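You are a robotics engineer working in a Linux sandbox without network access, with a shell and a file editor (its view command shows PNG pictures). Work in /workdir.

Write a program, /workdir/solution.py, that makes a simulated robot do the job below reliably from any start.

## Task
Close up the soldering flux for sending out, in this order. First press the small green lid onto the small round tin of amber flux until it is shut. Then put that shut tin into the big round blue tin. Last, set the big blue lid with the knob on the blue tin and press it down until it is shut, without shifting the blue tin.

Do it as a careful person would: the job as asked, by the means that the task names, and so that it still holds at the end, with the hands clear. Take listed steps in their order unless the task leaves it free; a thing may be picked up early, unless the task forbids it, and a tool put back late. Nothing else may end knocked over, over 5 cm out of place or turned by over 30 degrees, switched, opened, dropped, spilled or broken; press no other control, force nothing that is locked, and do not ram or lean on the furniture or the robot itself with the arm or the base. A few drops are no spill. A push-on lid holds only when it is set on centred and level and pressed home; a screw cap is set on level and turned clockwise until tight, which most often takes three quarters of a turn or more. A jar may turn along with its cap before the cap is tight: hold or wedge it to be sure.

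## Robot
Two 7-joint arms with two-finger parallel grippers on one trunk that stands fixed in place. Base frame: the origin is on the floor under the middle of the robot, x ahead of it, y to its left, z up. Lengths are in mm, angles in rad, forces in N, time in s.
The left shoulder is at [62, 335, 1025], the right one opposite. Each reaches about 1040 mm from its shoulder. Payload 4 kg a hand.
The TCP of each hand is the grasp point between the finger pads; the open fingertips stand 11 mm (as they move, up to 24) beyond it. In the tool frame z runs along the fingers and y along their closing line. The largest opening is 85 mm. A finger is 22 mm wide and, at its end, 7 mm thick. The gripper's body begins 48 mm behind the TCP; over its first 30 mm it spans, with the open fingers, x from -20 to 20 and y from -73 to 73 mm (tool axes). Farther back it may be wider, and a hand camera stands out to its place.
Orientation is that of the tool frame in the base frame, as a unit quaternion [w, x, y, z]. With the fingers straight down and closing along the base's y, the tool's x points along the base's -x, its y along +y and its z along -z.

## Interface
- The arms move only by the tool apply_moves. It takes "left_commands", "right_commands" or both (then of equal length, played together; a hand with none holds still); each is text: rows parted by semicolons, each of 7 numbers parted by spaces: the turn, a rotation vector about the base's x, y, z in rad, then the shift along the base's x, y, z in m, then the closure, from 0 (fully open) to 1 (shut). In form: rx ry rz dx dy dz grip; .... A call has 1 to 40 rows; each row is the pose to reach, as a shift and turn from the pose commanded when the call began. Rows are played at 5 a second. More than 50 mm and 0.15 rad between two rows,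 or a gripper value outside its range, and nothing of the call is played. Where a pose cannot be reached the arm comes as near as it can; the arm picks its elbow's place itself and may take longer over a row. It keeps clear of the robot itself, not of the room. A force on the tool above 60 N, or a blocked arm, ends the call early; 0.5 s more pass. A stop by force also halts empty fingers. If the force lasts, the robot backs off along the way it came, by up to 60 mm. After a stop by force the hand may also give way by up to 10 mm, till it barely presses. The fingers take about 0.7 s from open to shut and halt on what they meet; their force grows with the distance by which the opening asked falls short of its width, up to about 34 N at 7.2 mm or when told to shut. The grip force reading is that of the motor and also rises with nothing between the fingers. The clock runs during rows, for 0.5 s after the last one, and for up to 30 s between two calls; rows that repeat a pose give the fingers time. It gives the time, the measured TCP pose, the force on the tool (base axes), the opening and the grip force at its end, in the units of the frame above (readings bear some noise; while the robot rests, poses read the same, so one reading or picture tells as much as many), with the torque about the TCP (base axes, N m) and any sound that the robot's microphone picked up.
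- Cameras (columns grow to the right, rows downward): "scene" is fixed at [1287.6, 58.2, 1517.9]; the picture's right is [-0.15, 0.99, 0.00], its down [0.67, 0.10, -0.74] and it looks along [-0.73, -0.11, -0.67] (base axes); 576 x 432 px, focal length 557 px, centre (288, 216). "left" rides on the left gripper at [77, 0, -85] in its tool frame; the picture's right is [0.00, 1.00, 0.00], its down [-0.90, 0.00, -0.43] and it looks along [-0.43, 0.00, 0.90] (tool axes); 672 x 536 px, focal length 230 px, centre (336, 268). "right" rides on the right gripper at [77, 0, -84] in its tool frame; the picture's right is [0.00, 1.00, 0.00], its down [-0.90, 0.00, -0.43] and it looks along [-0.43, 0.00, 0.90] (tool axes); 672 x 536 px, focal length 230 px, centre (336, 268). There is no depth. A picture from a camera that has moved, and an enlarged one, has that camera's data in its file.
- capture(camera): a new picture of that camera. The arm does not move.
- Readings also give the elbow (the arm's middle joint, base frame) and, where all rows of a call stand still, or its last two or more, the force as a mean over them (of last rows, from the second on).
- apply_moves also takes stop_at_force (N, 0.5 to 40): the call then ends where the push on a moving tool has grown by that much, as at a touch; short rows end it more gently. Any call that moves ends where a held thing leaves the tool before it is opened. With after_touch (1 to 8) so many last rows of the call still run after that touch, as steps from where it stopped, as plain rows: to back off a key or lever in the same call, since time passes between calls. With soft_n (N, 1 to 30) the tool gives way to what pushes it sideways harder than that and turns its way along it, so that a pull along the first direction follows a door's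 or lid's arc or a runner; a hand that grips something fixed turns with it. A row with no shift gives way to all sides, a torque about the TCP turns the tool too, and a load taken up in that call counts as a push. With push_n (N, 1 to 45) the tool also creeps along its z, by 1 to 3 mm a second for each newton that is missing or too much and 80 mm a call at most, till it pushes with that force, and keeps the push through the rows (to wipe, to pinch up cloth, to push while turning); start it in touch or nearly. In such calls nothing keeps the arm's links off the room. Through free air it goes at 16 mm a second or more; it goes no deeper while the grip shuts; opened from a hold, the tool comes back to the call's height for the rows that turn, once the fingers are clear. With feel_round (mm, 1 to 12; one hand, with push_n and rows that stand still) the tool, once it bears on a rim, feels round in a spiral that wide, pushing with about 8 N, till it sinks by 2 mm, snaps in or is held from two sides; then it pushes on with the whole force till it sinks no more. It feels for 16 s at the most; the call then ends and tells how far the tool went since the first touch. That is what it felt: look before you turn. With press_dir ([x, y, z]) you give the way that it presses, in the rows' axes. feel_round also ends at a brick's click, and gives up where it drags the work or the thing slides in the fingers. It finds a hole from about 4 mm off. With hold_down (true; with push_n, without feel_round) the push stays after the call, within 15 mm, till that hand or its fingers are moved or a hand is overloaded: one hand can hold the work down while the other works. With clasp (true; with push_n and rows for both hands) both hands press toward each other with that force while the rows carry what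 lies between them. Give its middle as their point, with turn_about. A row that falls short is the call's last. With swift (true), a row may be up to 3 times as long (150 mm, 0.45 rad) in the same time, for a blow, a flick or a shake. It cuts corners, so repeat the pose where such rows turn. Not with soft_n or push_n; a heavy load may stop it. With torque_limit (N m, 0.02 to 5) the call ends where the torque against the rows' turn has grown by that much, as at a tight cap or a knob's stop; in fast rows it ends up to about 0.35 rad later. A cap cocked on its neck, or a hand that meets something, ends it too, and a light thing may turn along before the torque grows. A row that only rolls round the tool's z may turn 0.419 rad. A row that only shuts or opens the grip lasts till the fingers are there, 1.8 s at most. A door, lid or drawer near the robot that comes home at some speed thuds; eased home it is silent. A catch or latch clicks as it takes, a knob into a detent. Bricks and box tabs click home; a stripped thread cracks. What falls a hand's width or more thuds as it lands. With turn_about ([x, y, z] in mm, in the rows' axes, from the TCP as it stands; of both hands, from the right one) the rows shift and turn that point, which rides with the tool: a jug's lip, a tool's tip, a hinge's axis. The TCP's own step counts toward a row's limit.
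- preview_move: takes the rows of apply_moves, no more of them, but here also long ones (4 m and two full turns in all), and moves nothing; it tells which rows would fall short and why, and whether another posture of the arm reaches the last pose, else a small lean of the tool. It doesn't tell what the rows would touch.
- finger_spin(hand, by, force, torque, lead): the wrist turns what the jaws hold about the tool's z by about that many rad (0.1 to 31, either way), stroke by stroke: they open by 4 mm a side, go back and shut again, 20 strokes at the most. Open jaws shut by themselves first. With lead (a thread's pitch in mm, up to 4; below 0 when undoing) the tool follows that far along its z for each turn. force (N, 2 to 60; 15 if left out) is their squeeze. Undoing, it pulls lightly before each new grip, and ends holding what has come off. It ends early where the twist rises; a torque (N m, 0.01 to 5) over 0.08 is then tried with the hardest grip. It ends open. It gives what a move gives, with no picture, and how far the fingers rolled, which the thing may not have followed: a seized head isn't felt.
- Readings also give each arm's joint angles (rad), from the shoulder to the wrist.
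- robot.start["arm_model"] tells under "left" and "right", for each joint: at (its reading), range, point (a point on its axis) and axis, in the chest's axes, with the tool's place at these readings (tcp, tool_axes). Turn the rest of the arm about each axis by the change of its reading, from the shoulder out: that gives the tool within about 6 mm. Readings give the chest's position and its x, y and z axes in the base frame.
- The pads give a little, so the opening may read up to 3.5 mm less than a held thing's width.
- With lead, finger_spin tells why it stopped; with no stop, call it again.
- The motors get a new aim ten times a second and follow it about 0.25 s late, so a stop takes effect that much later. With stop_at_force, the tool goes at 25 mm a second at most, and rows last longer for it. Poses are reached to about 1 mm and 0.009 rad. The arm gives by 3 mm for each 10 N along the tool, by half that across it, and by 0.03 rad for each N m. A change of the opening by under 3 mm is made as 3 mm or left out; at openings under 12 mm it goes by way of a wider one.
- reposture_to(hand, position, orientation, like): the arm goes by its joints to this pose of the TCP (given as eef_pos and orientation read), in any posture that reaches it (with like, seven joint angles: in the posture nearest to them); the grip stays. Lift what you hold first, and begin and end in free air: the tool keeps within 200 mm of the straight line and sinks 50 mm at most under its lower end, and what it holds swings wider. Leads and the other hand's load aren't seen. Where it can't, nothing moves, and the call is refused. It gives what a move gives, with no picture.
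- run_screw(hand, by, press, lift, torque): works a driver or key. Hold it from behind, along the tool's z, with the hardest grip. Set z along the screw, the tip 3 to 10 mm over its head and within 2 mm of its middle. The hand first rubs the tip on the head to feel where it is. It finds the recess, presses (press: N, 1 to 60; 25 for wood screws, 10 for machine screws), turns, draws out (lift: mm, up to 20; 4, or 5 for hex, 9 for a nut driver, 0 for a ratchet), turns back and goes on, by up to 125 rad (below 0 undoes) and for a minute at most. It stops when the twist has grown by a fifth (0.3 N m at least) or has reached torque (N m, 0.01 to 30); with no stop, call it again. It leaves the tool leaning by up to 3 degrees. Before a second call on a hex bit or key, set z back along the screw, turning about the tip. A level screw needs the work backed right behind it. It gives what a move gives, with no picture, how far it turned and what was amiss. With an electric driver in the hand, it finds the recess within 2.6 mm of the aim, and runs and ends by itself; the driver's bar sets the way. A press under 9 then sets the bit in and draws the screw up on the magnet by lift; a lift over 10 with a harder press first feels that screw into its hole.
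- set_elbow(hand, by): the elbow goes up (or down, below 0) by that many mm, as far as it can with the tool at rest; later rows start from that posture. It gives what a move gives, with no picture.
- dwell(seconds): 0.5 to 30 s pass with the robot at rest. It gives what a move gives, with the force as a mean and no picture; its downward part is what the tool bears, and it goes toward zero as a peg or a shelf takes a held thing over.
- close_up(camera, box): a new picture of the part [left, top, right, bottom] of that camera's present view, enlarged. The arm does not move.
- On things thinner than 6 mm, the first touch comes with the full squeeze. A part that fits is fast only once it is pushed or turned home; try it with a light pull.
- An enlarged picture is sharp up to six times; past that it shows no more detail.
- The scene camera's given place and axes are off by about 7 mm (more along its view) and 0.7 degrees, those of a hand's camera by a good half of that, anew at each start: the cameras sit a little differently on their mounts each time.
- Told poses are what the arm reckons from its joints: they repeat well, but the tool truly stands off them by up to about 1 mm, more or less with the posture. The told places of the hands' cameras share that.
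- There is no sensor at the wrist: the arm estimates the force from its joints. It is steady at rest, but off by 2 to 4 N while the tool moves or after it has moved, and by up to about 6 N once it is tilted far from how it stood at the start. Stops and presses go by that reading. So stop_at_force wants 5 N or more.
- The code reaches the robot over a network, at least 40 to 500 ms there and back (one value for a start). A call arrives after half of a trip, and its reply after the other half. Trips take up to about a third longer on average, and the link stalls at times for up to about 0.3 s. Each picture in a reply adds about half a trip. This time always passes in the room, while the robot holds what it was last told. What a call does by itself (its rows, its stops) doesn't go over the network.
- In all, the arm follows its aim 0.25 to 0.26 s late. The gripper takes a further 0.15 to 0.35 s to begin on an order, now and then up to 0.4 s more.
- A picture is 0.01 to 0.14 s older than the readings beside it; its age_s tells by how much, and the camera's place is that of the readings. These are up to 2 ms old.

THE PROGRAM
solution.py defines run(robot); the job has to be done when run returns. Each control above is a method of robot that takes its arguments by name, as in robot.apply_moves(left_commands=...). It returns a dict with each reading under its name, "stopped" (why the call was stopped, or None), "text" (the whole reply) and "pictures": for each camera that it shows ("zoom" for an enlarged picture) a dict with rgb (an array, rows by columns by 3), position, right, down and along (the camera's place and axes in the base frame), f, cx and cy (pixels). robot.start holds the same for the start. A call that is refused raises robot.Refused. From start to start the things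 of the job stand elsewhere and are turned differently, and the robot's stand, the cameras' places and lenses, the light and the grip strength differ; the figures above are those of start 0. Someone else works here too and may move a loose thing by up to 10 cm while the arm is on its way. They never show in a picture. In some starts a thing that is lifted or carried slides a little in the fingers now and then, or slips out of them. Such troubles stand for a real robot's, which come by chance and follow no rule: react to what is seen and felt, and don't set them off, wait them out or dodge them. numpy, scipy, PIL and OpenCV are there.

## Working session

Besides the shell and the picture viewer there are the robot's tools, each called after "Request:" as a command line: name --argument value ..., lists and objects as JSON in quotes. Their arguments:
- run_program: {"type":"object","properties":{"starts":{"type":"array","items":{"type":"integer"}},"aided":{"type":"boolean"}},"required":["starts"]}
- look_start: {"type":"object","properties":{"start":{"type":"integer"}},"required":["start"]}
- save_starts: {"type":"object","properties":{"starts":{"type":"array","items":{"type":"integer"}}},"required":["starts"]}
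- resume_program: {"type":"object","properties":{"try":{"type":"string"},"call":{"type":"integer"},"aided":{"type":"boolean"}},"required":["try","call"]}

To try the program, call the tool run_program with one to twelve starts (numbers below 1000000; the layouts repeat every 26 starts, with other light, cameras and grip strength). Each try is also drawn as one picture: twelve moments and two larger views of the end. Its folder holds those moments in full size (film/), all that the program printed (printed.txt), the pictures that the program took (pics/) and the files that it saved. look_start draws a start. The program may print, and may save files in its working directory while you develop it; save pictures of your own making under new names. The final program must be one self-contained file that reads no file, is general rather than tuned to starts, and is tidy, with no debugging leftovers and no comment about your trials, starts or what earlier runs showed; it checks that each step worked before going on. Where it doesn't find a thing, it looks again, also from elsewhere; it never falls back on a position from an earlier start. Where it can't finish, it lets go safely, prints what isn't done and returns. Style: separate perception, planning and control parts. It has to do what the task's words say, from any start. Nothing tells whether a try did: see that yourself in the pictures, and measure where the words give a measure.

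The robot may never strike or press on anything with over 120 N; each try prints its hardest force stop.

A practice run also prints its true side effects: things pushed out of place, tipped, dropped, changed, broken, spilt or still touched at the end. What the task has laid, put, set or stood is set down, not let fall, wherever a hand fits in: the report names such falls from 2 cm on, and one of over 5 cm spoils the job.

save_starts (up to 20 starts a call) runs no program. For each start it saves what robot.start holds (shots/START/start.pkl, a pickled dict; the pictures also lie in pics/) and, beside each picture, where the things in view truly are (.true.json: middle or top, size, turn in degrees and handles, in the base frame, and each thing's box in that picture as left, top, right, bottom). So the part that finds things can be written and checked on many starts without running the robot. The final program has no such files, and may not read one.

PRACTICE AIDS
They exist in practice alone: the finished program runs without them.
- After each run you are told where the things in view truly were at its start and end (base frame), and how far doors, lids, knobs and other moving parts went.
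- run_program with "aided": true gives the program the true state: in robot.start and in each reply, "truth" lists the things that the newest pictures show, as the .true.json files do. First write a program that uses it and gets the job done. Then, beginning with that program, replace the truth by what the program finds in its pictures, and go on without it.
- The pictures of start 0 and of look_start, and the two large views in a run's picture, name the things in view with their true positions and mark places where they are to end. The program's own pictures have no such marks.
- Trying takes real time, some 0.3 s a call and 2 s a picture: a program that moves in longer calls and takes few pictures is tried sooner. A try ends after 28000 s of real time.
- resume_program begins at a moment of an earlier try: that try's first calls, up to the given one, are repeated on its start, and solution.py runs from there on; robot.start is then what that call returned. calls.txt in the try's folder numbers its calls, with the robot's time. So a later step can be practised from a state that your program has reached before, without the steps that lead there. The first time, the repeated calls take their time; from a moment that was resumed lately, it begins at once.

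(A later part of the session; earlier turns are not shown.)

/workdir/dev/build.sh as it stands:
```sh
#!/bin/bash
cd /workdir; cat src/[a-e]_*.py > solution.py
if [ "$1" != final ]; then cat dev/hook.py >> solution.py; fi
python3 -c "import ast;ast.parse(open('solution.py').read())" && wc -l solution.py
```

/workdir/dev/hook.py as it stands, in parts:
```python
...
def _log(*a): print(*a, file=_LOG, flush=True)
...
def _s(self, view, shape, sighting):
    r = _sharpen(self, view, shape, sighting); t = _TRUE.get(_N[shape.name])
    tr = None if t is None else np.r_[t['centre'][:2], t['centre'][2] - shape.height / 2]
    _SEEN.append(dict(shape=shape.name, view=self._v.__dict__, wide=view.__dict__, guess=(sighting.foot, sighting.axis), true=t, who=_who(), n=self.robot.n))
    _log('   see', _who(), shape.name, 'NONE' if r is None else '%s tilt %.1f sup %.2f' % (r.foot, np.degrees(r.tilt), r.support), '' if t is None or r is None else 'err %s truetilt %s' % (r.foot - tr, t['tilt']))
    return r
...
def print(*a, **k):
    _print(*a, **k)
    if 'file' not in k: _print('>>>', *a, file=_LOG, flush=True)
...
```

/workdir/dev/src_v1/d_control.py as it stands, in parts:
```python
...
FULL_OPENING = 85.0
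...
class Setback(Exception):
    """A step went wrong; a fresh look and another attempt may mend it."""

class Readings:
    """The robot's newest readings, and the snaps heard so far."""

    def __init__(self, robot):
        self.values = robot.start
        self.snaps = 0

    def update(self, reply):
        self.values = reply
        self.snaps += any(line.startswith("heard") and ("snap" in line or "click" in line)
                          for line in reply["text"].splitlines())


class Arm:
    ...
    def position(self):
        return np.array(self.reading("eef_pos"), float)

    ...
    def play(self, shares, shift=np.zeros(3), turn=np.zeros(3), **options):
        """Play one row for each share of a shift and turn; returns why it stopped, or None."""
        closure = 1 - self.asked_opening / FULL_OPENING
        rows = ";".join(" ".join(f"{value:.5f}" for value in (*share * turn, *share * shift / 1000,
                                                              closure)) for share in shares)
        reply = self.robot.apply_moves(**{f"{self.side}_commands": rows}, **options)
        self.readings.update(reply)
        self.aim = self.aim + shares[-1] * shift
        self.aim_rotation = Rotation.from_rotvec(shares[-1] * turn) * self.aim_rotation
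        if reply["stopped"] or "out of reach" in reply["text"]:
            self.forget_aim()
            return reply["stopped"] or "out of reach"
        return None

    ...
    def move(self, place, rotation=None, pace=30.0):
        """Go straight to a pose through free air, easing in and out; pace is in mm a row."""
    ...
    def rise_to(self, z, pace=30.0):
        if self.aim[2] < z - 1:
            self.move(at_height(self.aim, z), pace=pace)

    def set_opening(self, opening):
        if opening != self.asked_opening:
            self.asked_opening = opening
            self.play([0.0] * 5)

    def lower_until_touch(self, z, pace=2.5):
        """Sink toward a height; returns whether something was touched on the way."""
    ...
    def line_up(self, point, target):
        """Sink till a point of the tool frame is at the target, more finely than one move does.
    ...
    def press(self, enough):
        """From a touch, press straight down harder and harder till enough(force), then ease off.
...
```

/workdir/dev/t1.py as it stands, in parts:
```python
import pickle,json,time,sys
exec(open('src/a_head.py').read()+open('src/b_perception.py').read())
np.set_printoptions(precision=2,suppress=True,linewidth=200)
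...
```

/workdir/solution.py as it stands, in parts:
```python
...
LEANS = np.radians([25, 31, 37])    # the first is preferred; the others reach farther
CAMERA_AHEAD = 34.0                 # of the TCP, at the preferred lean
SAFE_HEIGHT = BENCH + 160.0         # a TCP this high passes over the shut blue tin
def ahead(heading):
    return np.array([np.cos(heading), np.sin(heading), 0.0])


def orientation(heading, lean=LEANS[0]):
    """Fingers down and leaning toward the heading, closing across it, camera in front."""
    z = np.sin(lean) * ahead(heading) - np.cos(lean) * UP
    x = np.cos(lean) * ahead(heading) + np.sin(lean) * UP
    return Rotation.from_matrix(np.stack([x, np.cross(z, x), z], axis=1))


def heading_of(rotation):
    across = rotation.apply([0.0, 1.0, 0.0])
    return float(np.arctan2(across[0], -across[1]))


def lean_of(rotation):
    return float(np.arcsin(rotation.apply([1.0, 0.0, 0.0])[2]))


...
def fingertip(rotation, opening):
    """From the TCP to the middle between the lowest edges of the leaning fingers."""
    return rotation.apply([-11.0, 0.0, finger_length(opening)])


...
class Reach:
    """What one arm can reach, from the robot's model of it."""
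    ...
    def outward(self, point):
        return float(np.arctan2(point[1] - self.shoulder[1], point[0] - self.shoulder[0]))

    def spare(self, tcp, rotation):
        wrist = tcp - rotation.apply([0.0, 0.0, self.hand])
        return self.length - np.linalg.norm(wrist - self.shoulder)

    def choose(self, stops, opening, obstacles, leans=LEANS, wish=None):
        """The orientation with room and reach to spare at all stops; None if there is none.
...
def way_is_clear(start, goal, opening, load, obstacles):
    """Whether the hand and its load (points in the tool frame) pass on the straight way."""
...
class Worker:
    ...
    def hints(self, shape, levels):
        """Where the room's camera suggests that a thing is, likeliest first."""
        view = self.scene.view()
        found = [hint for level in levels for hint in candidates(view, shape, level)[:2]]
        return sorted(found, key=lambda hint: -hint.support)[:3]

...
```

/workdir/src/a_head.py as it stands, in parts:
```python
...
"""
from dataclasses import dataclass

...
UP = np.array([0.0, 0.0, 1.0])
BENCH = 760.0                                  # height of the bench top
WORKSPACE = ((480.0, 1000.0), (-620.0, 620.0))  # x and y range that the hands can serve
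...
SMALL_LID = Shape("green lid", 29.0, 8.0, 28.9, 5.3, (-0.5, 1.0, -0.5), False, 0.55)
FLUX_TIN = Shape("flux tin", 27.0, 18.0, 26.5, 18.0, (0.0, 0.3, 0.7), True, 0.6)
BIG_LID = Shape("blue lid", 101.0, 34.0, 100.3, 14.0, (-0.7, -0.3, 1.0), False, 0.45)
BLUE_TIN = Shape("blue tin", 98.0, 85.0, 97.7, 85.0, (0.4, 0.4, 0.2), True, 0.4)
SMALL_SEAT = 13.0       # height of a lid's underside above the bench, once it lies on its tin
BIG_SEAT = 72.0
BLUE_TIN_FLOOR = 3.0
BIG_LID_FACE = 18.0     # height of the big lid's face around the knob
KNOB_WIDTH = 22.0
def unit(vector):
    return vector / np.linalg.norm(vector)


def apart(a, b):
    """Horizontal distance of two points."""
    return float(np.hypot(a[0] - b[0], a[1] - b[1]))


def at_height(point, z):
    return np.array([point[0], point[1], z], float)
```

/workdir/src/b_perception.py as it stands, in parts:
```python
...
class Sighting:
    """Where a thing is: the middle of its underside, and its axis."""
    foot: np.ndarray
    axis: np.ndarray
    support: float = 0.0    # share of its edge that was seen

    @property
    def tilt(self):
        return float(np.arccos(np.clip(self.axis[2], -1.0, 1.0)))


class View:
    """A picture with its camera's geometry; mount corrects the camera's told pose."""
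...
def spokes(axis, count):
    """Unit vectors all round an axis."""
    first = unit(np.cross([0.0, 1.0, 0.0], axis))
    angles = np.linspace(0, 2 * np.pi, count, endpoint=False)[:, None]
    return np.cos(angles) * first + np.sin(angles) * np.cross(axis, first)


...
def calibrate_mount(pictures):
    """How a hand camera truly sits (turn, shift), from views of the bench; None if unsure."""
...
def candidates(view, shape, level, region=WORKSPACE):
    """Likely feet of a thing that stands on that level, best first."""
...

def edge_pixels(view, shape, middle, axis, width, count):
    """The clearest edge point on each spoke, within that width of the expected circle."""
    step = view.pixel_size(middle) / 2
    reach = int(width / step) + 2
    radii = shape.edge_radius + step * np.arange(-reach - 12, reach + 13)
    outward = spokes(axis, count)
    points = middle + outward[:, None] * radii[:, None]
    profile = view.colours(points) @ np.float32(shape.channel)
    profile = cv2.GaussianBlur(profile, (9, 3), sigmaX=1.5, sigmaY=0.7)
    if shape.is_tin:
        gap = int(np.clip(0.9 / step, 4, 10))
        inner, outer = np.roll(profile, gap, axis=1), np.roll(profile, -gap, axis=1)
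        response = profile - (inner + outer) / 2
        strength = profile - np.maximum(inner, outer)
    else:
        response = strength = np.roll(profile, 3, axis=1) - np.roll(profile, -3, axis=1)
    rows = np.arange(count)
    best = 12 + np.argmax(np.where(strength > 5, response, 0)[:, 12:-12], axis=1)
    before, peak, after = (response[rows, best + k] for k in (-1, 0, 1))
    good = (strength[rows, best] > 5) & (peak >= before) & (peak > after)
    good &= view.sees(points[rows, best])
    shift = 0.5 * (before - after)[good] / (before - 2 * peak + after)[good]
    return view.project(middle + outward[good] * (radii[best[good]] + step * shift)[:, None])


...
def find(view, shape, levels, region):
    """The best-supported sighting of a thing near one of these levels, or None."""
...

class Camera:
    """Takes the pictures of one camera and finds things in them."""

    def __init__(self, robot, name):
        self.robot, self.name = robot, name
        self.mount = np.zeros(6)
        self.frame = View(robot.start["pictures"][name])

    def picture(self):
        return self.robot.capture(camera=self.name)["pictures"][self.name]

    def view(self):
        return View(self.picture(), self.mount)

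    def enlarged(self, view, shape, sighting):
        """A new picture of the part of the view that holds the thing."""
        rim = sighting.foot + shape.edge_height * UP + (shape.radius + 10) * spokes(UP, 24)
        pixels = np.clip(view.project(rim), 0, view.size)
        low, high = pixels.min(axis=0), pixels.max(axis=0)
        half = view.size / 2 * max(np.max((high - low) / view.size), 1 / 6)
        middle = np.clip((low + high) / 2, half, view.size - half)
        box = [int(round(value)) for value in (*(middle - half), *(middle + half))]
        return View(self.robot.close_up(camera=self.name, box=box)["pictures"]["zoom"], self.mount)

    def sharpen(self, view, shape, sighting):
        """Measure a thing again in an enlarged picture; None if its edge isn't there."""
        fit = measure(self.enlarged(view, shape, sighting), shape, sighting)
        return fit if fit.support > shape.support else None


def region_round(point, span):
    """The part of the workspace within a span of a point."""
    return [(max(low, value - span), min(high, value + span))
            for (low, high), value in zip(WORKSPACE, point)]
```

```bash
cd /workdir && python3 - <<'EOF'
p='src/b_perception.py'; s=open(p).read()
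old=s[s.index("class Camera:"):s.index("    def view(self):")]
new='''class Camera:
    """Takes the pictures of one camera and finds things in them."""

    def __init__(self, link, name):
        self.link, self.name = link, name
        self.mount = np.zeros(6)

    def picture(self):
        return self.link.call("capture", camera=self.name)["pictures"][self.name]

'''
s=s.replace(old,new)
s=s.replace('''        return View(self.robot.close_up(camera=self.name, box=box)["pictures"]["zoom"], self.mount)
''','''        reply = self.link.call("close_up", camera=self.name, box=box)
        return View(reply["pictures"]["zoom"], self.mount)
''')
open(p,'w').write(s)

p='src/d_control.py'; s=open(p).read()
old=s[s.index("class Readings:"):s.index("    @property\n    def position")]
new='''class Link:
    """Calls the robot, keeps its newest readings, and counts the snaps that it hears."""

    def __init__(self, robot):
        self.robot = robot
        self.start = self.readings = robot.start
        self.snaps = 0

    def call(self, control, **arguments):
        try:
            reply = getattr(self.robot, control)(**arguments)
        except self.robot.Refused as refusal:
            raise Setback(f"{control} was refused ({refusal})") from refusal
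        if control == "apply_moves":
            self.readings = reply
        self.snaps += any(line.startswith("heard") and "snap" in line
                          for line in reply["text"].splitlines())
        return reply


class Arm:
    """Moves one hand, and keeps track of the pose that it was last told to take."""

    def __init__(self, link, side):
        self.link, self.side = link, side
        self.reach = Reach(link.start, side)
        self.asked_opening = FULL_OPENING
        self.aim, self.aim_rotation = self.position, self.rotation

    def reading(self, name):
        return self.link.readings[f"{self.side}_{name}"]

'''
s=s.replace(old,new)
s=s.replace('''        reply = self.robot.apply_moves(**{f"{self.side}_commands": rows}, **options)
        self.readings.update(reply)
''','''        reply = self.link.call("apply_moves", **{f"{self.side}_commands": rows}, **options)
''')
open(p,'w').write(s)
EOF
cat > src/e_job.py <<'EOF'
# ------------------------------------------------------------------------- job

ATTEMPTS = 10
SMALL_OPENING = 69.0    # of the fingers round the small lid
KNOB_OPENING = 46.0
HEADROOM = 9.0          # of a carried lid over its tin's rim
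HOOK_DIP = np.radians(9)
LEVELS = {SMALL_LID: (BENCH, BENCH + SMALL_SEAT), FLUX_TIN: (BENCH,),
          BIG_LID: (BENCH, BENCH + BIG_SEAT), BLUE_TIN: (BENCH,)}


def lies_at(sighting, level):
    return abs(sighting.foot[2] - level) < 5.0 and sighting.tilt < 0.06


@dataclass
class Load:
    """A lid in the hand: its foot and axis in the tool frame."""
    shape: Shape
    foot: np.ndarray
    axis: np.ndarray
    below: float = 0.0      # how far what hangs under it (the shut tin) reaches down

    def outline(self):
        return self.foot - self.below * self.axis + self.shape.radius * spokes(self.axis, 48)


class Worker:
    """One arm's skills: looking for things, taking them, setting them on and pressing them."""

    def __init__(self, link, side, known):
        self.link = link
        self.arm = Arm(link, side)
        self.camera = Camera(link, side)
        self.scene = Camera(link, "scene")
        self.known = known      # the newest sighting of each thing, shared by both arms
        self.calibrated = False
        self.load = None
        self.free_spot = None   # where a load can be set down again

    # ---- moving about

    def obstacles(self, *ignored):
        return {shape: seen for shape, seen in self.known.items() if shape not in ignored}

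    def home(self):
        return np.array([620.0, 1.25 * self.arm.reach.shoulder[1], BENCH + 250])

    def get_ready(self):
        """Roll the hand round so that its camera is in front, ahead of its own shoulder."""
        arm = self.arm
        halfway = heading_of(arm.rotation) + arm.reach.roll_sense * np.pi / 2
        arm.move((arm.aim + self.home()) / 2, orientation(halfway, LEANS[0] / 2))
        arm.move(self.home(), orientation(0.0))

    def withdraw(self):
        self.arm.rise_to(SAFE_HEIGHT)
        self.arm.move(self.home(), orientation(0.0))

    def go_over(self, place, rotation):
        """Go to a pose or over it, at the least height at which the way is clear."""
        arm = self.arm
        load = self.load.outline() if self.load else np.zeros((0, 3))
        for z in np.arange(max(arm.aim[2], place[2]), BENCH + 300, 8.0):
            if way_is_clear((at_height(arm.aim, z), arm.aim_rotation),
                            (at_height(place, z), rotation), arm.opening, load, self.known):
                arm.rise_to(z, self.pace())
                break
        arm.move(at_height(place, max(arm.aim[2], place[2])), rotation, self.pace())

    def travel(self, place, rotation):
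        self.go_over(place, rotation)
        if self.arm.aim[2] > place[2] + 1:
            self.arm.move(place, pace=self.pace())

    def pace(self):
        return 18.0 if self.load else 30.0

    def hover(self, point, z):
        """Bring the camera over a point, or as near as the arm reaches."""
        reach = self.arm.reach
        heading = reach.outward(point)
        rotation = orientation(heading)
        place = at_height(point - CAMERA_AHEAD * ahead(heading), z)
        while reach.spare(place, rotation) < 15:
            place -= 10 * ahead(heading)
        self.arm.rise_to(SAFE_HEIGHT)
        self.arm.move(place, rotation)

    # ---- looking

    def calibrate(self, point):
        """Find how the hand's camera sits, from views of the bench round a point."""
        arm = self.arm
        heading = arm.reach.outward(point)
        place = at_height(point, BENCH + 180)
        while arm.reach.spare(place, orientation(heading)) < 70:
            place -= 10 * ahead(heading)
        pictures = []
        for side in (1, -1):
            for across, roll in ((50, 1.0), (50, 0.0), (-50, 0.0), (-50, -1.0)):
                shifted = place + side * across * np.cross(UP, ahead(heading))
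                arm.move(shifted, orientation(heading) * Rotation.from_rotvec([0, 0, side * roll]))
                pictures.append(self.camera.picture())
            mount = calibrate_mount(pictures)
            if mount is not None:
                self.camera.mount, self.calibrated = mount, True
                return
        raise Setback(f"the {arm.side} camera could not be calibrated")

    def look(self, shape, near=None, span=250.0):
        """Look for a thing from where the hand is; None if it is not seen."""
        view = self.camera.view()
        region = region_round(view.origin if near is None else near, span)
        sighting = find(view, shape, LEVELS[shape], region)
        sighting = sighting and self.camera.sharpen(view, shape, sighting)
        if sighting:
            self.known[shape] = sighting
        if shape is not BLUE_TIN and BLUE_TIN in self.known:
            tin = find(view, BLUE_TIN, (BENCH,), region_round(self.known[BLUE_TIN].foot, 130))
            if tin and apart(tin.foot, self.known[BLUE_TIN].foot) > 6:
                self.known[BLUE_TIN] = tin
        return sighting

    def glimpse(self, shape):
        """Roughly where a tin has gone that is no longer in its place."""
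        old = self.known.pop(shape)
        for hint in hints(self.scene.view(), shape, LEVELS[shape]):
            if apart(hint.foot, old.foot) < 140:
                self.known[shape] = hint
                return hint
        raise Setback(f"the {shape.name} is no longer where it was")

    def places_to_look(self, shape):
        """Where it was last seen, then where the room's camera suggests, then all along."""
        if shape in self.known:
            yield self.known.pop(shape).foot, SAFE_HEIGHT
        self.withdraw()
        for hint in hints(self.scene.view(), shape, LEVELS[shape]):
            yield hint.foot, SAFE_HEIGHT
        side = np.sign(self.arm.reach.shoulder[1])
        for x, y in ((650, 450), (800, 300), (650, 200), (750, 50), (620, -50)):
            yield np.array([x, side * y, BENCH]), BENCH + 230

    def search(self, shape):
        """Find a thing, with an empty hand."""
        near = shape in self.known and apart(self.known[shape].foot, self.arm.aim) < 80
        sighting = self.look(shape) if near else None
        places = self.places_to_look(shape)
        while sighting is None:
            place = next(places, None)
            if place is None:
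                raise Setback(f"the {shape.name} was not found")
            self.hover(*place)
            sighting = self.look(shape, span=300.0)
        return sighting

    def check_load(self):
        """Measure how the lid lies in the fingers now."""
        arm, load = self.arm, self.load
        view = self.camera.view()
        guess = Sighting(arm.position + arm.rotation.apply(load.foot), arm.rotation.apply(load.axis))
        seen = self.camera.sharpen(view, load.shape, guess)
        if seen is None:
            levels = guess.foot[2] - np.array([0.0, 8.0])
            seen = find(view, load.shape, levels, region_round(guess.foot, 25))
            seen = seen and self.camera.sharpen(view, load.shape, seen)
        if seen is None or not self.grips():
            raise Setback(f"the {load.shape.name} is not in the fingers as it should be")
        load.foot = arm.rotation.inv().apply(seen.foot - arm.position)
        load.axis = arm.rotation.inv().apply(seen.axis)

    def grips(self):
        width = KNOB_WIDTH if self.load.shape is BIG_LID else 2 * SMALL_LID.radius
        return width - 6 < self.arm.opening < width + 3

    def in_blue_tin(self, sighting):
        return (BLUE_TIN in self.known
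                and apart(sighting.foot, self.known[BLUE_TIN].foot) < BLUE_TIN.radius - 20)

    # ---- handling

    def approach(self, shape, tip_at, opening, ignored=()):
        """Come to rest just over a known thing, following it if it has been moved.

        tip_at(sighting, rotation) tells where the fingertips are to go; returns the sighting.
        """
        arm = self.arm
        sighting = self.known[shape]

        def stops(rotation):
            place = tip_at(sighting, rotation) - fingertip(rotation, opening)
            return [place, place + 45 * UP]

        arm.set_opening(opening)
        for _ in range(5):
            wish = np.arctan2(sighting.axis[1], sighting.axis[0]) if sighting.tilt > 0.1 else None
            rotation = arm.reach.choose(stops, opening, self.obstacles(shape, *ignored), wish=wish)
            if rotation is None:
                raise Setback(f"the hand cannot get at the {shape.name}")
            self.travel(stops(rotation)[1], rotation)
            sighting = self.search(shape)
            if np.linalg.norm(stops(rotation)[1] - arm.aim) < 6:
                top = sighting.foot[2] + shape.height
                arm.move(at_height(stops(rotation)[0], top + 8 - fingertip(rotation, opening)[2]),
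                         rotation, pace=15.0)
                return sighting
        raise Setback(f"the {shape.name} does not stay in place")

    def take(self, shape, ignored=()):
        """Grip a lid (the small one by its rim, the big one by its knob) as low as it goes."""
        arm = self.arm
        opening, width = ((KNOB_OPENING, KNOB_WIDTH) if shape is BIG_LID
                          else (SMALL_OPENING, 2 * shape.radius))

        def tip_at(sighting, rotation):
            if shape is BIG_LID:
                tip, back = sighting.foot + BIG_LID_FACE * sighting.axis, 4.5
            else:
                floor = BENCH + BLUE_TIN_FLOOR * self.in_blue_tin(sighting)
                tip = at_height(sighting.foot + 4 * sighting.axis, floor)
                back = 2.5 + 0.2 * (sighting.foot[2] - floor)
            return tip - back * ahead(heading_of(rotation))

        sighting = self.approach(shape, tip_at, opening, ignored)
        rotation = arm.aim_rotation
        lowest = (tip_at(sighting, rotation) - fingertip(rotation, opening))[2]
        if not arm.lower_until_touch(lowest - 14) or abs(arm.position[2] - lowest) > 5:
            raise Setback(f"the fingers did not come down round the {shape.name}")
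        growth = (fingertip(rotation, opening) - fingertip(rotation, width))[2]
        arm.move(arm.aim + (growth + 0.3) * UP)
        arm.set_opening(width - 12)
        inverse = arm.rotation.inv()
        self.load = Load(shape, inverse.apply(sighting.foot - arm.position),
                         inverse.apply(sighting.axis))
        if self.free_spot is None or lies_at(sighting, BENCH):
            self.free_spot = at_height(sighting.foot, BENCH)
        del self.known[shape]
        self.check_load()
        return sighting

    def load_place(self, foot, rotation):
        """The TCP place that puts the held lid's foot at a point."""
        return foot - rotation.apply(self.load.foot)

    def level_lean(self):
        """The lean at which the held lid is level."""
        return float(np.arctan2(self.load.axis[0], -self.load.axis[2]))

    def carry_pose(self, feet, ignored=()):
        """An orientation in which the held lid is level at all places feet(rotation)."""
        rotation = self.arm.reach.choose(
            lambda rotation: [self.load_place(foot, rotation) for foot in feet(rotation)],
            SMALL_OPENING, self.obstacles(*ignored), leans=[self.level_lean()])
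        if rotation is None:
            raise Setback(f"the {self.load.shape.name} cannot be brought there level")
        return rotation

    def let_go(self):
        """Open the fingers and lift them off."""
        arm, load = self.arm, self.load
        foot = arm.position + arm.rotation.apply(load.foot)
        self.known[load.shape] = Sighting(foot if self.grips() else at_height(foot, BENCH), UP)
        self.load = None
        arm.set_opening(KNOB_OPENING if load.shape is BIG_LID else SMALL_OPENING)
        arm.rise_to(arm.aim[2] + 45)

    def hold_over(self, tin_shape, aside):
        """Bring the held lid level over its tin; returns the middle of the tin's rim.

        aside(rotation) leads from the tin to where the lid does not hide it from the camera.
        """
        arm = self.arm
        for _ in range(6):
            tin = self.known[tin_shape]
            over = at_height(tin.foot, BENCH + tin_shape.height + HEADROOM)
            rotation = self.carry_pose(lambda rotation: [over - 20 * UP, over + aside(rotation)],
                                       [tin_shape])
            self.travel(self.load_place(over + aside(rotation), rotation), rotation)
            seen = self.look(tin_shape)
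            if seen is None:
                self.glimpse(tin_shape)
            elif apart(seen.foot, tin.foot) < 12:
                arm.move(self.load_place(at_height(seen.foot, over[2]), rotation), pace=self.pace())
                self.check_load()
                if abs(self.level_lean() - lean_of(rotation)) < 0.04:
                    return seen.foot + tin_shape.height * UP
        raise Setback(f"the {self.load.shape.name} could not be brought over the {tin_shape.name}")

    def hook_over(self, rim):
        """Dip the lid's near edge behind the rim, slide it up to the tin, and level it there."""
        arm = self.arm
        level = arm.aim_rotation
        forward = ahead(heading_of(level))
        dipped = orientation(heading_of(level), lean_of(level) + HOOK_DIP)
        for along, above, rotation in ((-3.5, HEADROOM, dipped), (-3.5, 1.2, dipped),
                                       (1.5, 1.2, dipped), (2.0, -2.5, level)):
            foot = rim + along * forward + above * UP
            arm.move(self.load_place(foot, rotation), rotation, pace=6.0)

    def set_on(self, tin_shape, seat, aside):
        """Set the held lid on its tin, centred and level, and let go."""
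        arm, load = self.arm, self.load
        snaps = self.link.snaps
        for _ in range(4):
            rim = self.hold_over(tin_shape, aside)
            seated = self.load_place(rim + (seat - tin_shape.height) * UP, arm.aim_rotation)[2]
            if tin_shape is FLUX_TIN:
                self.hook_over(rim)
            else:
                arm.line_up(load.foot, rim + 2.5 * UP)
            touched = arm.lower_until_touch(seated - 10, pace=1.2)
            if self.link.snaps > snaps or (touched and abs(arm.position[2] - seated) < 2.8):
                self.let_go()
                return
            arm.rise_to(seated + tin_shape.height - seat + HEADROOM, pace=10.0)
        raise Setback(f"the {load.shape.name} did not go onto the {tin_shape.name}")

    def press_home(self, shape, seat, snapped, ignored=()):
        """Press a seated lid's middle with shut fingers, harder and harder till snapped()."""
        arm = self.arm

        def tip_at(sighting, _):
            return at_height(sighting.foot, BENCH + seat + shape.height)

        sighting = self.approach(shape, tip_at, 0.0, ignored)
        if not lies_at(sighting, BENCH + seat):
            return
        top = (tip_at(sighting, None) - fingertip(arm.aim_rotation, 0.0))[2]
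        if arm.lower_until_touch(top - 12) and abs(arm.position[2] - top) < 5:
            arm.press(lambda force: force > 20 and snapped())
        arm.rise_to(top + 45)

    def set_back(self):
        """Set the load down on the free spot."""
        arm, load = self.arm, self.load
        rotation = orientation(heading_of(arm.aim_rotation),
                               np.clip(self.level_lean(), LEANS[0], LEANS[-1]))
        lowest = rotation.apply(load.outline())[:, 2].min()
        place = at_height(self.load_place(self.free_spot, rotation), BENCH - lowest)
        self.travel(place + 18 * UP, rotation)
        arm.lower_until_touch(place[2] - 15)

    def recover(self):
        """After a setback: set down what is still held, and rise."""
        self.arm.play([0.0] * 2)
        if self.load:
            with suppress(Setback):
                if self.grips():
                    self.set_back()
            self.let_go()
        self.arm.rise_to(SAFE_HEIGHT)


class Job:
    """The three steps, each tried till it is seen to have worked."""

    def __init__(self, robot):
        self.link = Link(robot)
        self.known = {}
        self.right = Worker(self.link, "right", self.known)
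        self.left = Worker(self.link, "left", self.known)
        self.flux_shut = self.flux_packed = self.blue_shut = False
        self.snaps_before_big_lid = 0

    def prepare(self):
        view = View(self.link.start["pictures"]["scene"])
        for shape in LEVELS:
            for hint in hints(view, shape, (BENCH,))[:1]:
                self.known[shape] = hint
        self.left.get_ready()
        self.right.get_ready()

    def calibrate(self, hand, beside):
        """Calibrate a hand's camera over the bench beside the blue tin, unless that is done."""
        if not hand.calibrated:
            tin = self.known.get(BLUE_TIN)
            middle = tin.foot if tin else np.array([np.mean(WORKSPACE[0]), 0.0, BENCH])
            hand.calibrate(middle + [0.0, beside, 0.0])

    def shut_flux_tin(self):
        """The flux tin counts as known only while it stands open."""
        hand = self.right
        snaps = self.link.snaps
        if not hand.load:
            if lies_at(hand.search(SMALL_LID), BENCH):
                hand.search(FLUX_TIN)
            if FLUX_TIN in self.known:
                hand.take(SMALL_LID)
        if hand.load:
            hand.set_on(FLUX_TIN, SMALL_SEAT, lambda rotation: -45 * ahead(heading_of(rotation)))
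            del self.known[FLUX_TIN]
        hand.press_home(SMALL_LID, SMALL_SEAT, lambda: self.link.snaps > snaps)
        self.flux_shut = True

    def lift_flux_tin(self):
        """Lift the flux tin by its lid; returns whether it came along, so that the lid holds."""
        hand, arm = self.right, self.right.arm
        if hand.search(SMALL_LID).foot[2] < BENCH + 5:
            return False
        lid = hand.take(SMALL_LID)
        hand.load.below = SMALL_SEAT
        arm.rise_to(arm.aim[2] + 14, pace=8.0)
        hand.go_over(arm.aim - 45 * ahead(heading_of(arm.aim_rotation)), arm.aim_rotation)
        if hand.look(FLUX_TIN, lid.foot, span=50.0):
            hand.load.below = 0.0
            return False
        return True

    def pack_flux_tin(self):
        hand, arm = self.right, self.right.arm
        level = BENCH + BLUE_TIN_FLOOR + SMALL_SEAT
        for _ in range(5):
            tin = self.known[BLUE_TIN]
            inside = at_height(tin.foot, level) + 8 * ahead(arm.reach.outward(tin.foot))
            over = inside + (BLUE_TIN.height + 14) * UP
            rotation = hand.carry_pose(lambda _: [inside, over])
            hand.travel(hand.load_place(over, rotation), rotation)
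            seen = hand.look(BLUE_TIN)
            if seen is None:
                hand.glimpse(BLUE_TIN)
            elif apart(seen.foot, tin.foot) < 4:
                break
        else:
            raise Setback("the blue tin does not stay in place")
        hand.check_load()
        floor = hand.load_place(inside, rotation)[2]
        if not arm.lower_until_touch(floor - 14, pace=4.5) or abs(arm.position[2] - floor) > 9:
            raise Setback("the flux tin did not come down on the blue tin's floor")
        hand.let_go()
        lid = hand.search(SMALL_LID)
        if not (lies_at(lid, level) and hand.in_blue_tin(lid)):
            raise Setback("the flux tin does not stand in the blue tin")
        del self.known[SMALL_LID]
        self.flux_packed = True

    def flux_steps(self):
        self.calibrate(self.right, -260.0)
        if not self.right.load:
            self.right.search(BLUE_TIN)
        if not self.flux_shut:
            self.shut_flux_tin()
        self.flux_shut = self.lift_flux_tin()
        if self.flux_shut:
            self.pack_flux_tin()

    def big_lid_snapped(self):
        return self.link.snaps > self.snaps_before_big_lid

    def shut_blue_tin(self):
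        hand = self.left
        self.calibrate(hand, 160.0)
        lid = hand.search(BIG_LID)
        if not self.big_lid_snapped():
            if lies_at(lid, BENCH):
                hand.search(BLUE_TIN)
            hand.take(BIG_LID)
            back = unit(at_height(hand.free_spot - self.known[BLUE_TIN].foot, 0.0))
            hand.set_on(BLUE_TIN, BIG_SEAT, lambda _: 140 * back)
        hand.press_home(BIG_LID, BIG_SEAT, self.big_lid_snapped, [BLUE_TIN])
        if not (self.big_lid_snapped() and lies_at(hand.search(BIG_LID), BENCH + BIG_SEAT)):
            raise Setback("the blue lid did not snap shut")
        self.blue_shut = True

    @staticmethod
    def persist(worker, step, done):
        """Repeat a step till done(), then take the hand away."""
        for _ in range(ATTEMPTS):
            try:
                step()
            except Setback as setback:
                print(f"Setback: {setback}.")
                with suppress(Setback):
                    worker.recover()
            if done():
                break
        for way_out in (worker.recover, worker.withdraw):
            with suppress(Setback):
                way_out()

    def run(self):
        self.prepare()
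        self.persist(self.right, self.flux_steps, lambda: self.flux_packed)
        if self.flux_packed:
            self.snaps_before_big_lid = self.link.snaps
            self.persist(self.left, self.shut_blue_tin, lambda: self.blue_shut)


def run(robot):
    job = Job(robot)
    try:
        job.run()
    except Setback as setback:
        print(f"Gave up: {setback}.")
    undone = [text for done, text in ((job.flux_shut, "shutting the flux tin"),
                                      (job.flux_packed, "putting it into the blue tin"),
                                      (job.blue_shut, "shutting the blue tin")) if not done]
    print("Not done: " + ", ".join(undone) + "." if undone else "All three steps are done.")
EOF
python3 - <<'EOF'
p='/workdir/src/b_perception.py'; s=open(p).read()
s=s.replace('''def edge_pixels(view''','''def hints(view, shape, levels):
    """Rough places of a thing in a view from afar, likeliest first."""
    found = [hint for level in levels for hint in candidates(view, shape, level)[:2]]
    return sorted(found, key=lambda hint: -hint.support)[:3]


def edge_pixels(view''',1)
open(p,'w').write(s)
p='/workdir/src/a_head.py'; s=open(p).read()
s=s.replace("from dataclasses import dataclass","from contextlib import suppress\nfrom dataclasses import dataclass")
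open(p,'w').write(s)
p='/workdir/dev/hook.py'; s=open(p).read()
s=s.replace("n=self.robot.n","n=self.link.robot.n")
s=s.replace("""            return r
        return call""","""            elif 'heard' in r['text']: _log('   heard in', name, r['text'][-200:])
            return r
        return call""")
open(p,'w').write(s)
EOF
cat > dev/exp_big.py <<'EOF'

def _experiment(self):
    self.prepare()
    hand = self.left; arm = hand.arm
    self.calibrate(hand, 160.0)
    hand.search(BIG_LID); hand.search(BLUE_TIN)
    hand.take(BIG_LID)
    back = unit(at_height(hand.free_spot - self.known[BLUE_TIN].foot, 0.0))
    hand.set_on(BLUE_TIN, BIG_SEAT, lambda _: 140 * back)
    def tr(tag):
        hand.scene.picture()
        print(tag, 'snaps', self.link.snaps, [(k, _TRUE[k]['centre']) for k in ('lid', 'spares tin')], arm.force)
    tr('set')
    hand.take(BIG_LID, [BLUE_TIN]); tr('taken')
    z = arm.aim[2]
    arm.rise_to(z + 20, pace=5); tr('lifted')
    arm.lower_until_touch(z - 10); hand.let_go(); tr('down')
    hand.press_home(BIG_LID, BIG_SEAT, self.big_lid_snapped, [BLUE_TIN]); tr('pressed')
    hand.take(BIG_LID, [BLUE_TIN]); tr('taken')
    z = arm.aim[2]
    arm.rise_to(z + 20, pace=5); tr('lifted')
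    arm.lower_until_touch(z - 10); hand.let_go(); tr('down')
Job.run = _experiment
EOF
dev/build.sh; cat dev/exp_big.py >> solution.py
```

```text
1148 solution.py
```

Request:
run_program --starts '[4]' --aided true

```text
start 4: the program ran to its end; ended at 173 s after 97 calls; force stops 0; side effects: none; picture: runs/012_start4/film.png
truly, at the start (base frame, mm): flux tin middle [804.0, -196.0, 769.0], turned -103.0 degrees; spares tin middle [682.0, -28.0, 802.0], turned 99.0 degrees; lid middle [690.0, 250.0, 777.0], turned -90.0 degrees
truly, at the end (base frame, mm): flux tin middle [804.0, -196.0, 769.0], turned -103.0 degrees; spares tin middle [682.0, -28.0, 802.0], turned 99.0 degrees; lid middle [682.0, -28.0, 849.0], turned -113.0 degrees; red meter lead middle [853.0, 53.0, 763.0]; flux tin lid middle [780.0, -300.0, 764.0], turned -90.0 degrees; red meter probe middle [949.0, 75.0, 766.0], turned 180.0 degrees; new power switch button middle [896.0, -215.0, 765.0], slid to -0.0 (shut 0.0, open 3.0); voltmeter dial middle [936.0, 150.0, 793.0], turned to 0.0 degrees (shut 0.0, open 90.0); new power switch middle [907.0, -228.0, 766.0], turned 130.0 degrees; torch charging plug middle [638.0, -701.0, 797.0], turned -90.0 degrees; blue voltmeter middle [950.0, 150.0, 774.0], turned -90.0 degrees; new power switch button middle [974.0, -150.0, 765.0], slid to -0.0 (shut 0.0, open 3.0); black meter lead middle [875.0, 233.0, 763.0]; torch slider middle [581.0, -705.0, 792.0], slid to 0.0 (shut 0.0, open 7.0); teal cross screwdriver middle [993.0, -188.0, 774.0], turned 38.0 degrees; new power switch middle [984.0, -162.0, 766.0], turned 130.0 degrees
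truly, parts that move: torch slider slides from 0 (shut) to 7 (open) mm: 0 at the start, 0 to 0 on the way, 0 at the end; new power switch button slides from 0 (shut) to 3 (open) mm: -0 at the start, -0 to -0 on the way, -0 at the end; voltmeter dial turns from 0 (shut) to 90 (open) degrees: 0 at the start, 0 to 0 on the way, 0 at the end
set snaps 1 [('lid', [682.0, -29.0, 849.0]), ('spares tin', [682.0, -28.0, 802.0])] [-0.5 -0.4 -0.7]
taken snaps 1 [('lid', [683.0, -28.0, 849.0]), ('spares tin', [682.0, -28.0, 802.0])] [-2.3 -1.2  0.4]
lifted snaps 1 [('lid', [683.0, -28.0, 869.0]), ('spares tin', [682.0, -28.0, 802.0])] [-0.7 -0.6 -1.3]
down snaps 2 [('lid', [682.0, -28.0, 849.0]), ('spares tin', [682.0, -28.0, 802.0])] [-0.7 -1.2 -0.9]
pressed snaps 2 [('lid', [682.0, -28.0, 849.0]), ('spares tin', [682.0, -28.0, 802.0])] [-0.4 -1.7  0.4]
taken snaps 2 [('lid', [682.0, -28.0, 849.0]), ('spares tin', [682.0, -28.0, 802.0])] [-1.  -0.4  0.1]
lifted snaps 2 [('lid', [683.0, -28.0, 869.0]), ('spares tin', [682.0, -28.0, 802.0])] [-1.2  0.  -1.5]
down snaps 3 [('lid', [682.0, -28.0, 849.0]), ('spares tin', [682.0, -28.0, 802.0])] [-1.2  0.1  0.1]
Not done: shutting the flux tin, putting it into the blue tin, shutting the blue tin.
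```

```bash
cd /workdir && grep -n "" runs/012_start4/log.txt | sed -e 's/ j \[[^]]*\]//' | cut -c1-170 | sed -n '32,200p' | grep -v "see look\|line_up"; tail -5 runs/012_start4/calls.txt | cut -c1-200; cat dev/base.py | head -70
```

```text
36:   lined up err [ 0.21 -0.66 -0.54]
37:#45 t96 lower_until_touch<set_on<_experiment l [679.2, -27.6, 877.1] F [-1.3, -0.3, 0.1] w 20.8  ['touch']
38:#46 t98 set_opening<let_go<set_on l [679.2, -27.6, 877.1] F [-0.4, -0.8, -0.4] w 46.0  ['heard: snap']
39:#47 t100 move<rise_to<let_go l [679.0, -28.3, 922.2] F [-0.5, -0.4, -0.7] w 46.0  
40:>>> set snaps 1 [('lid', [682.0, -29.0, 849.0]), ('spares tin', [682.0, -28.0, 802.0])] [-0.5 -0.4 -0.7]
41:#49 t102 move<go_over<travel l [679.6, -27.6, 921.8] F [-0.8, -0.9, -0.6] w 46.0  
42:#50 t103 move<travel<approach l [679.5, -27.3, 919.3] F [-1.8, -1.2, -0.2] w 46.0  
44:#53 t106 move<approach<take l [679.4, -27.1, 898.4] F [-1.3, -1.3, 0.7] w 46.0  
45:#54 t109 lower_until_touch<take<_experiment l [679.6, -27.1, 874.8] F [-2.8, -0.3, 0.8] w 46.0  ['touch']
46:#55 t110 move<take<_experiment l [679.5, -27.1, 877.2] F [-2.2, -0.5, -0.3] w 46.0  
47:#56 t113 set_opening<take<_experiment l [679.3, -27.4, 877.3] F [-2.3, -1.2, 0.4] w 20.8  
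48:   see check_load<take<_experiment blue lid [682.99 -29.09 832.89] tilt 0.0 sup 0.70 err [-0.01 -1.09  0.89] truetilt 0
49:>>> taken snaps 1 [('lid', [683.0, -28.0, 849.0]), ('spares tin', [682.0, -28.0, 802.0])] [-2.3 -1.2  0.4]
50:#60 t116 move<rise_to<_experiment l [679.6, -27.0, 896.7] F [-0.7, -0.6, -1.3] w 20.8  ['heard: pop']
51:>>> lifted snaps 1 [('lid', [683.0, -28.0, 869.0]), ('spares tin', [682.0, -28.0, 802.0])] [-0.7 -0.6 -1.3]
52:#62 t120 lower_until_touch<_experiment<<module> l [679.1, -27.0, 877.3] F [-2.4, -1.8, 0.7] w 20.8  ['touch']
53:#63 t122 set_opening<let_go<_experiment l [679.1, -26.9, 877.3] F [-1.7, -2.2, 0.3] w 46.0  ['heard: snap']
54:#64 t123 move<rise_to<let_go l [679.8, -26.7, 922.4] F [-0.7, -1.2, -0.9] w 46.0  
55:>>> down snaps 2 [('lid', [682.0, -28.0, 849.0]), ('spares tin', [682.0, -28.0, 802.0])] [-0.7 -1.2 -0.9]
56:#66 t126 set_opening<approach<press_home l [679.8, -26.7, 922.0] F [-0.8, -1.3, -0.8] w 0.0  
57:#67 t128 move<rise_to<go_over l [679.5, -26.5, 937.4] F [-0.7, -0.9, -1.1] w 0.0  
58:#68 t129 move<go_over<travel l [682.1, -28.0, 937.4] F [-1.2, -0.4, -0.7] w 0.0  
60:#71 t132 move<approach<press_home l [682.6, -28.2, 900.4] F [0.1, 0.5, -0.8] w 0.0  
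61:#72 t134 lower_until_touch<press_home<_experiment l [682.6, -28.1, 892.3] F [-0.5, -0.4, 0.4] w 0.0  ['touch']
62:#73 t136 push<press<press_home l [682.5, -28.0, 892.2] F [-0.5, -0.9, 10.4] w 0.0 10 
63:#74 t139 push<press<press_home l [682.3, -27.8, 892.1] F [-0.1, -1.4, 17.2] w 0.0 17 
64:#75 t141 push<press<press_home l [682.1, -27.7, 892.1] F [-0.6, -0.1, 24.9] w 0.0 24 
65:#76 t143 push<press<press_home l [682.8, -28.1, 892.2] F [0.2, -1.5, 3.1] w 0.0 2 
66:#77 t145 press<press_home<_experiment l [682.3, -27.6, 901.0] F [-0.6, -1.2, -0.2] w 0.0  
67:#78 t146 move<rise_to<press_home l [682.1, -27.7, 938.1] F [-0.4, -1.7, 0.4] w 0.0  
68:>>> pressed snaps 2 [('lid', [682.0, -28.0, 849.0]), ('spares tin', [682.0, -28.0, 802.0])] [-0.4 -1.7  0.4]
69:#80 t149 set_opening<approach<take l [682.0, -27.6, 938.5] F [-0.5, -1.8, 0.2] w 46.0  
70:#81 t150 move<go_over<travel l [679.7, -27.6, 938.2] F [-1.0, -1.9, 1.0] w 46.0  
71:#82 t152 move<travel<approach l [679.3, -27.4, 920.5] F [-1.3, -0.9, 0.8] w 46.0  
73:#85 t155 move<approach<take l [679.8, -27.4, 899.6] F [-1.5, -1.3, 0.8] w 46.0  
74:#86 t158 lower_until_touch<take<_experiment l [679.5, -27.6, 874.9] F [-1.3, -0.6, 0.7] w 46.0  ['touch']
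75:#87 t160 move<take<_experiment l [679.6, -27.6, 877.0] F [-1.3, -0.6, -0.4] w 46.0  
76:#88 t162 set_opening<take<_experiment l [679.8, -27.5, 877.2] F [-1.0, -0.4, 0.1] w 20.8  
77:   see check_load<take<_experiment blue lid [682.48 -28.74 832.83] tilt 0.0 sup 0.70 err [ 0.48 -0.74  0.83] truetilt 0
78:>>> taken snaps 2 [('lid', [682.0, -28.0, 849.0]), ('spares tin', [682.0, -28.0, 802.0])] [-1.  -0.4  0.1]
79:#92 t165 move<rise_to<_experiment l [680.2, -27.5, 897.4] F [-1.2, 0.0, -1.5] w 20.8  ['heard: pop']
80:>>> lifted snaps 2 [('lid', [683.0, -28.0, 869.0]), ('spares tin', [682.0, -28.0, 802.0])] [-1.2  0.  -1.5]
81:#94 t169 lower_until_touch<_experiment<<module> l [679.7, -27.7, 877.3] F [-1.6, -0.7, 0.7] w 20.8  ['touch']
82:#95 t171 set_opening<let_go<_experiment l [679.7, -27.7, 877.3] F [-0.8, -1.2, 0.4] w 46.0  ['heard: snap']
83:#96 t173 move<rise_to<let_go l [679.9, -27.2, 922.5] F [-1.2, 0.1, 0.1] w 46.0  
84:>>> down snaps 3 [('lid', [682.0, -28.0, 849.0]), ('spares tin', [682.0, -28.0, 802.0])] [-1.2  0.1  0.1]
85:>>> Not done: shutting the flux tin, putting it into the blue tin, shutting the blue tin.
93 165.6 s capture
94 168.6 s apply_moves
95 170.8 s apply_moves
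96 172.6 s apply_moves
97 172.8 s capture
import numpy as np, pickle
from scipy.spatial.transform import Rotation as Rot
DOWN = Rot.from_quat([0,1,0,0])
def rot_of(q): return Rot.from_quat([q[1],q[2],q[3],q[0]])
class Arm:
    def __init__(s, robot, name):
        s.robot, s.name = robot, name
        s.r = robot.start; s.grip = 0.0
    @property
    def pos(s): return np.array(s.r[s.name+'_eef_pos'],float)
    @property
    def rot(s): return rot_of(s.r[s.name+'_orientation'])
    def rows(s, rows, **kw):
        txt = '; '.join(' '.join('%.5f'%v for v in r) for r in rows)
        s.r = s.robot.apply_moves(**{s.name+'_commands':txt}, **kw)
        return s.r
    def go(s, p, rot=None, grip=None, step=30., hold=1, **kw):
        if grip is not None: s.grip = grip
        d = np.array(p,float)-s.pos
        w = (rot*s.rot.inv()).as_rotvec() if rot is not None else np.zeros(3)
        n = int(max(1,np.ceil(np.linalg.norm(d)/step),np.ceil(np.linalg.norm(w)/0.13)))
        rows = [[*(w*(i+1)/n),*(d*(i+1)/n/1000),s.grip] for i in range(n)]
        rows += [rows[-1]]*hold
        return s.rows(rows, **kw)
def yaw(a): return Rot.from_rotvec([0,0,np.radians(a)])*DOWN
def project(pic, P):
    d = np.asarray(P,float)-pic['position']
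    z = d@pic['along']
    return np.stack([pic['cx']+pic['f']*(d@pic['right'])/z, pic['cy']+pic['f']*(d@pic['down'])/z],-1)
def backproject(pic, uv, z):
    uv=np.asarray(uv,float)
    d = pic['along']+((uv[...,0]-pic['cx'])/pic['f'])[...,None]*pic['right']+((uv[...,1]-pic['cy'])/pic['f'])[...,None]*pic['down']
    return pic['position']+d*((z-pic['position'][2])/d[...,2])[...,None]
def pose(head, lean):
    p,t=np.radians(head),np.radians(lean)
    h=np.array([np.cos(p),np.sin(p),0]); up=np.array([0,0,1.])
    z=np.sin(t)*h-np.cos(t)*up; x=np.cos(t)*h+np.sin(t)*up
    return Rot.from_matrix(np.stack([x,np.cross(z,x),z],1))
def brief(r,n):
    ex=[l for l in r['text'].split('\n') if not any(l.startswith(k) for k in ('left_','right_','chest','time_s','left joints allow','right joints allow'))]
    return f"t={r['time_s']} p={r[n+'_eef_pos']} q={r[n+'_orientation']} F={r[n+'_contact_force']} M={r[n+'_moment']} w={r[n+'_gripper_width']} gf={r[n+'_grasp_force']} j={np.round(r[n+'_joint angles'],2).tolist()} stop={r['stopped']} {ex}"
def tip(w): return 11+np.sqrt(57.5**2-(37-(85-w)/2)**2)-44
def truth(r): return {t['name']:t for t in r['truth']}
def G(w): return float(np.clip(1-w/85.,0,1))
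OUT=[]
def shot(A,tag,zoom=None,k=4,cam=None,names=('lid','spares tin')):
    cam=cam or A.name; robot=A.robot
    r=robot.capture(camera=cam); p=r['pictures'][cam]
    OUT.append((tag,cam,A.pos,A.rot.as_matrix(),p))
    for P in zoom or []:
        u,v=project(p,P); W,H=p['cx'],p['cy']
        u=np.clip(u,W/k,2*W-W/k); v=np.clip(v,H/k,2*H-H/k)
        z=robot.close_up(camera=cam,box=[int(u-W/k),int(v-H/k),int(u+W/k),int(v+H/k)])
        OUT.append((tag+'z',cam,A.pos,A.rot.as_matrix(),z['pictures']['zoom']))
    if 'truth' in r:
        t=truth(r); print('   ',tag,[(n,t[n]['centre'],t[n]['tilt'],t[n]['foot_top_z']) for n in t if n in names])
    return r
def P(tag,r,n='left'):
    ex=[l[:70] for l in r['text'].split('\n') if not any(l.startswith(k) for k in ('left_','right_','chest','time_s','left joints allow','right joints allow'))]
    print(tag,r[n+'_eef_pos'],r[n+'_orientation'],'F',r[n+'_contact_force'],'w',r[n+'_gripper_width'],r[n+'_grasp_force'],ex or '')
def hv(a): return np.array([np.cos(np.radians(a)),np.sin(np.radians(a)),0])
```

```bash
cd /workdir && python3 - <<'EOF'
p='src/d_control.py'; s=open(p).read()
s=s.replace('''"""Calls the robot, keeps its newest readings, and counts the snaps that it hears."""''','''"""Calls the robot, keeps its newest readings, and listens for lids that snap on or pop off."""''')
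s=s.replace("        self.snaps = 0\n","        self.snapped = False\n")
s=s.replace('''        self.snaps += any(line.startswith("heard") and "snap" in line
                          for line in reply["text"].splitlines())
''','''        for line in reply["text"].splitlines():
            if line.startswith("heard") and ("snap" in line or "pop" in line):
                self.snapped = line.rfind("snap") > line.rfind("pop")
''')
open(p,'w').write(s)
p='src/e_job.py'; s=open(p).read()
s=s.replace("""        snaps = self.link.snaps
        for _ in range(4):""","""        self.link.snapped = False
        for _ in range(4):""")
s=s.replace("if self.link.snaps > snaps or (touched","if self.link.snapped or (touched")
s=s.replace("def press_home(self, shape, seat, snapped, ignored=()):","def press_home(self, shape, seat, ignored=()):")
s=s.replace("harder and harder till snapped().","harder and harder till it has snapped.")
s=s.replace("force > 20 and snapped())","force > 20 and self.link.snapped)")
s=s.replace("        self.snaps_before_big_lid = 0\n","")
s=s.replace("""        hand = self.right
        snaps = self.link.snaps
""","""        hand = self.right
""")
s=s.replace("SMALL_SEAT, lambda: self.link.snaps > snaps)","SMALL_SEAT)")
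s=s.replace("""    def big_lid_snapped(self):
        return self.link.snaps > self.snaps_before_big_lid

""","")
s=s.replace("self.big_lid_snapped, [BLUE_TIN]","[BLUE_TIN]").replace("self.big_lid_snapped()","self.link.snapped")
s=s.replace("self.snaps_before_big_lid = self.link.snaps","self.link.snapped = False")
open(p,'w').write(s)
EOF
grep -n "snaps" src/*; dev/build.sh
```

```text
1144 solution.py
```

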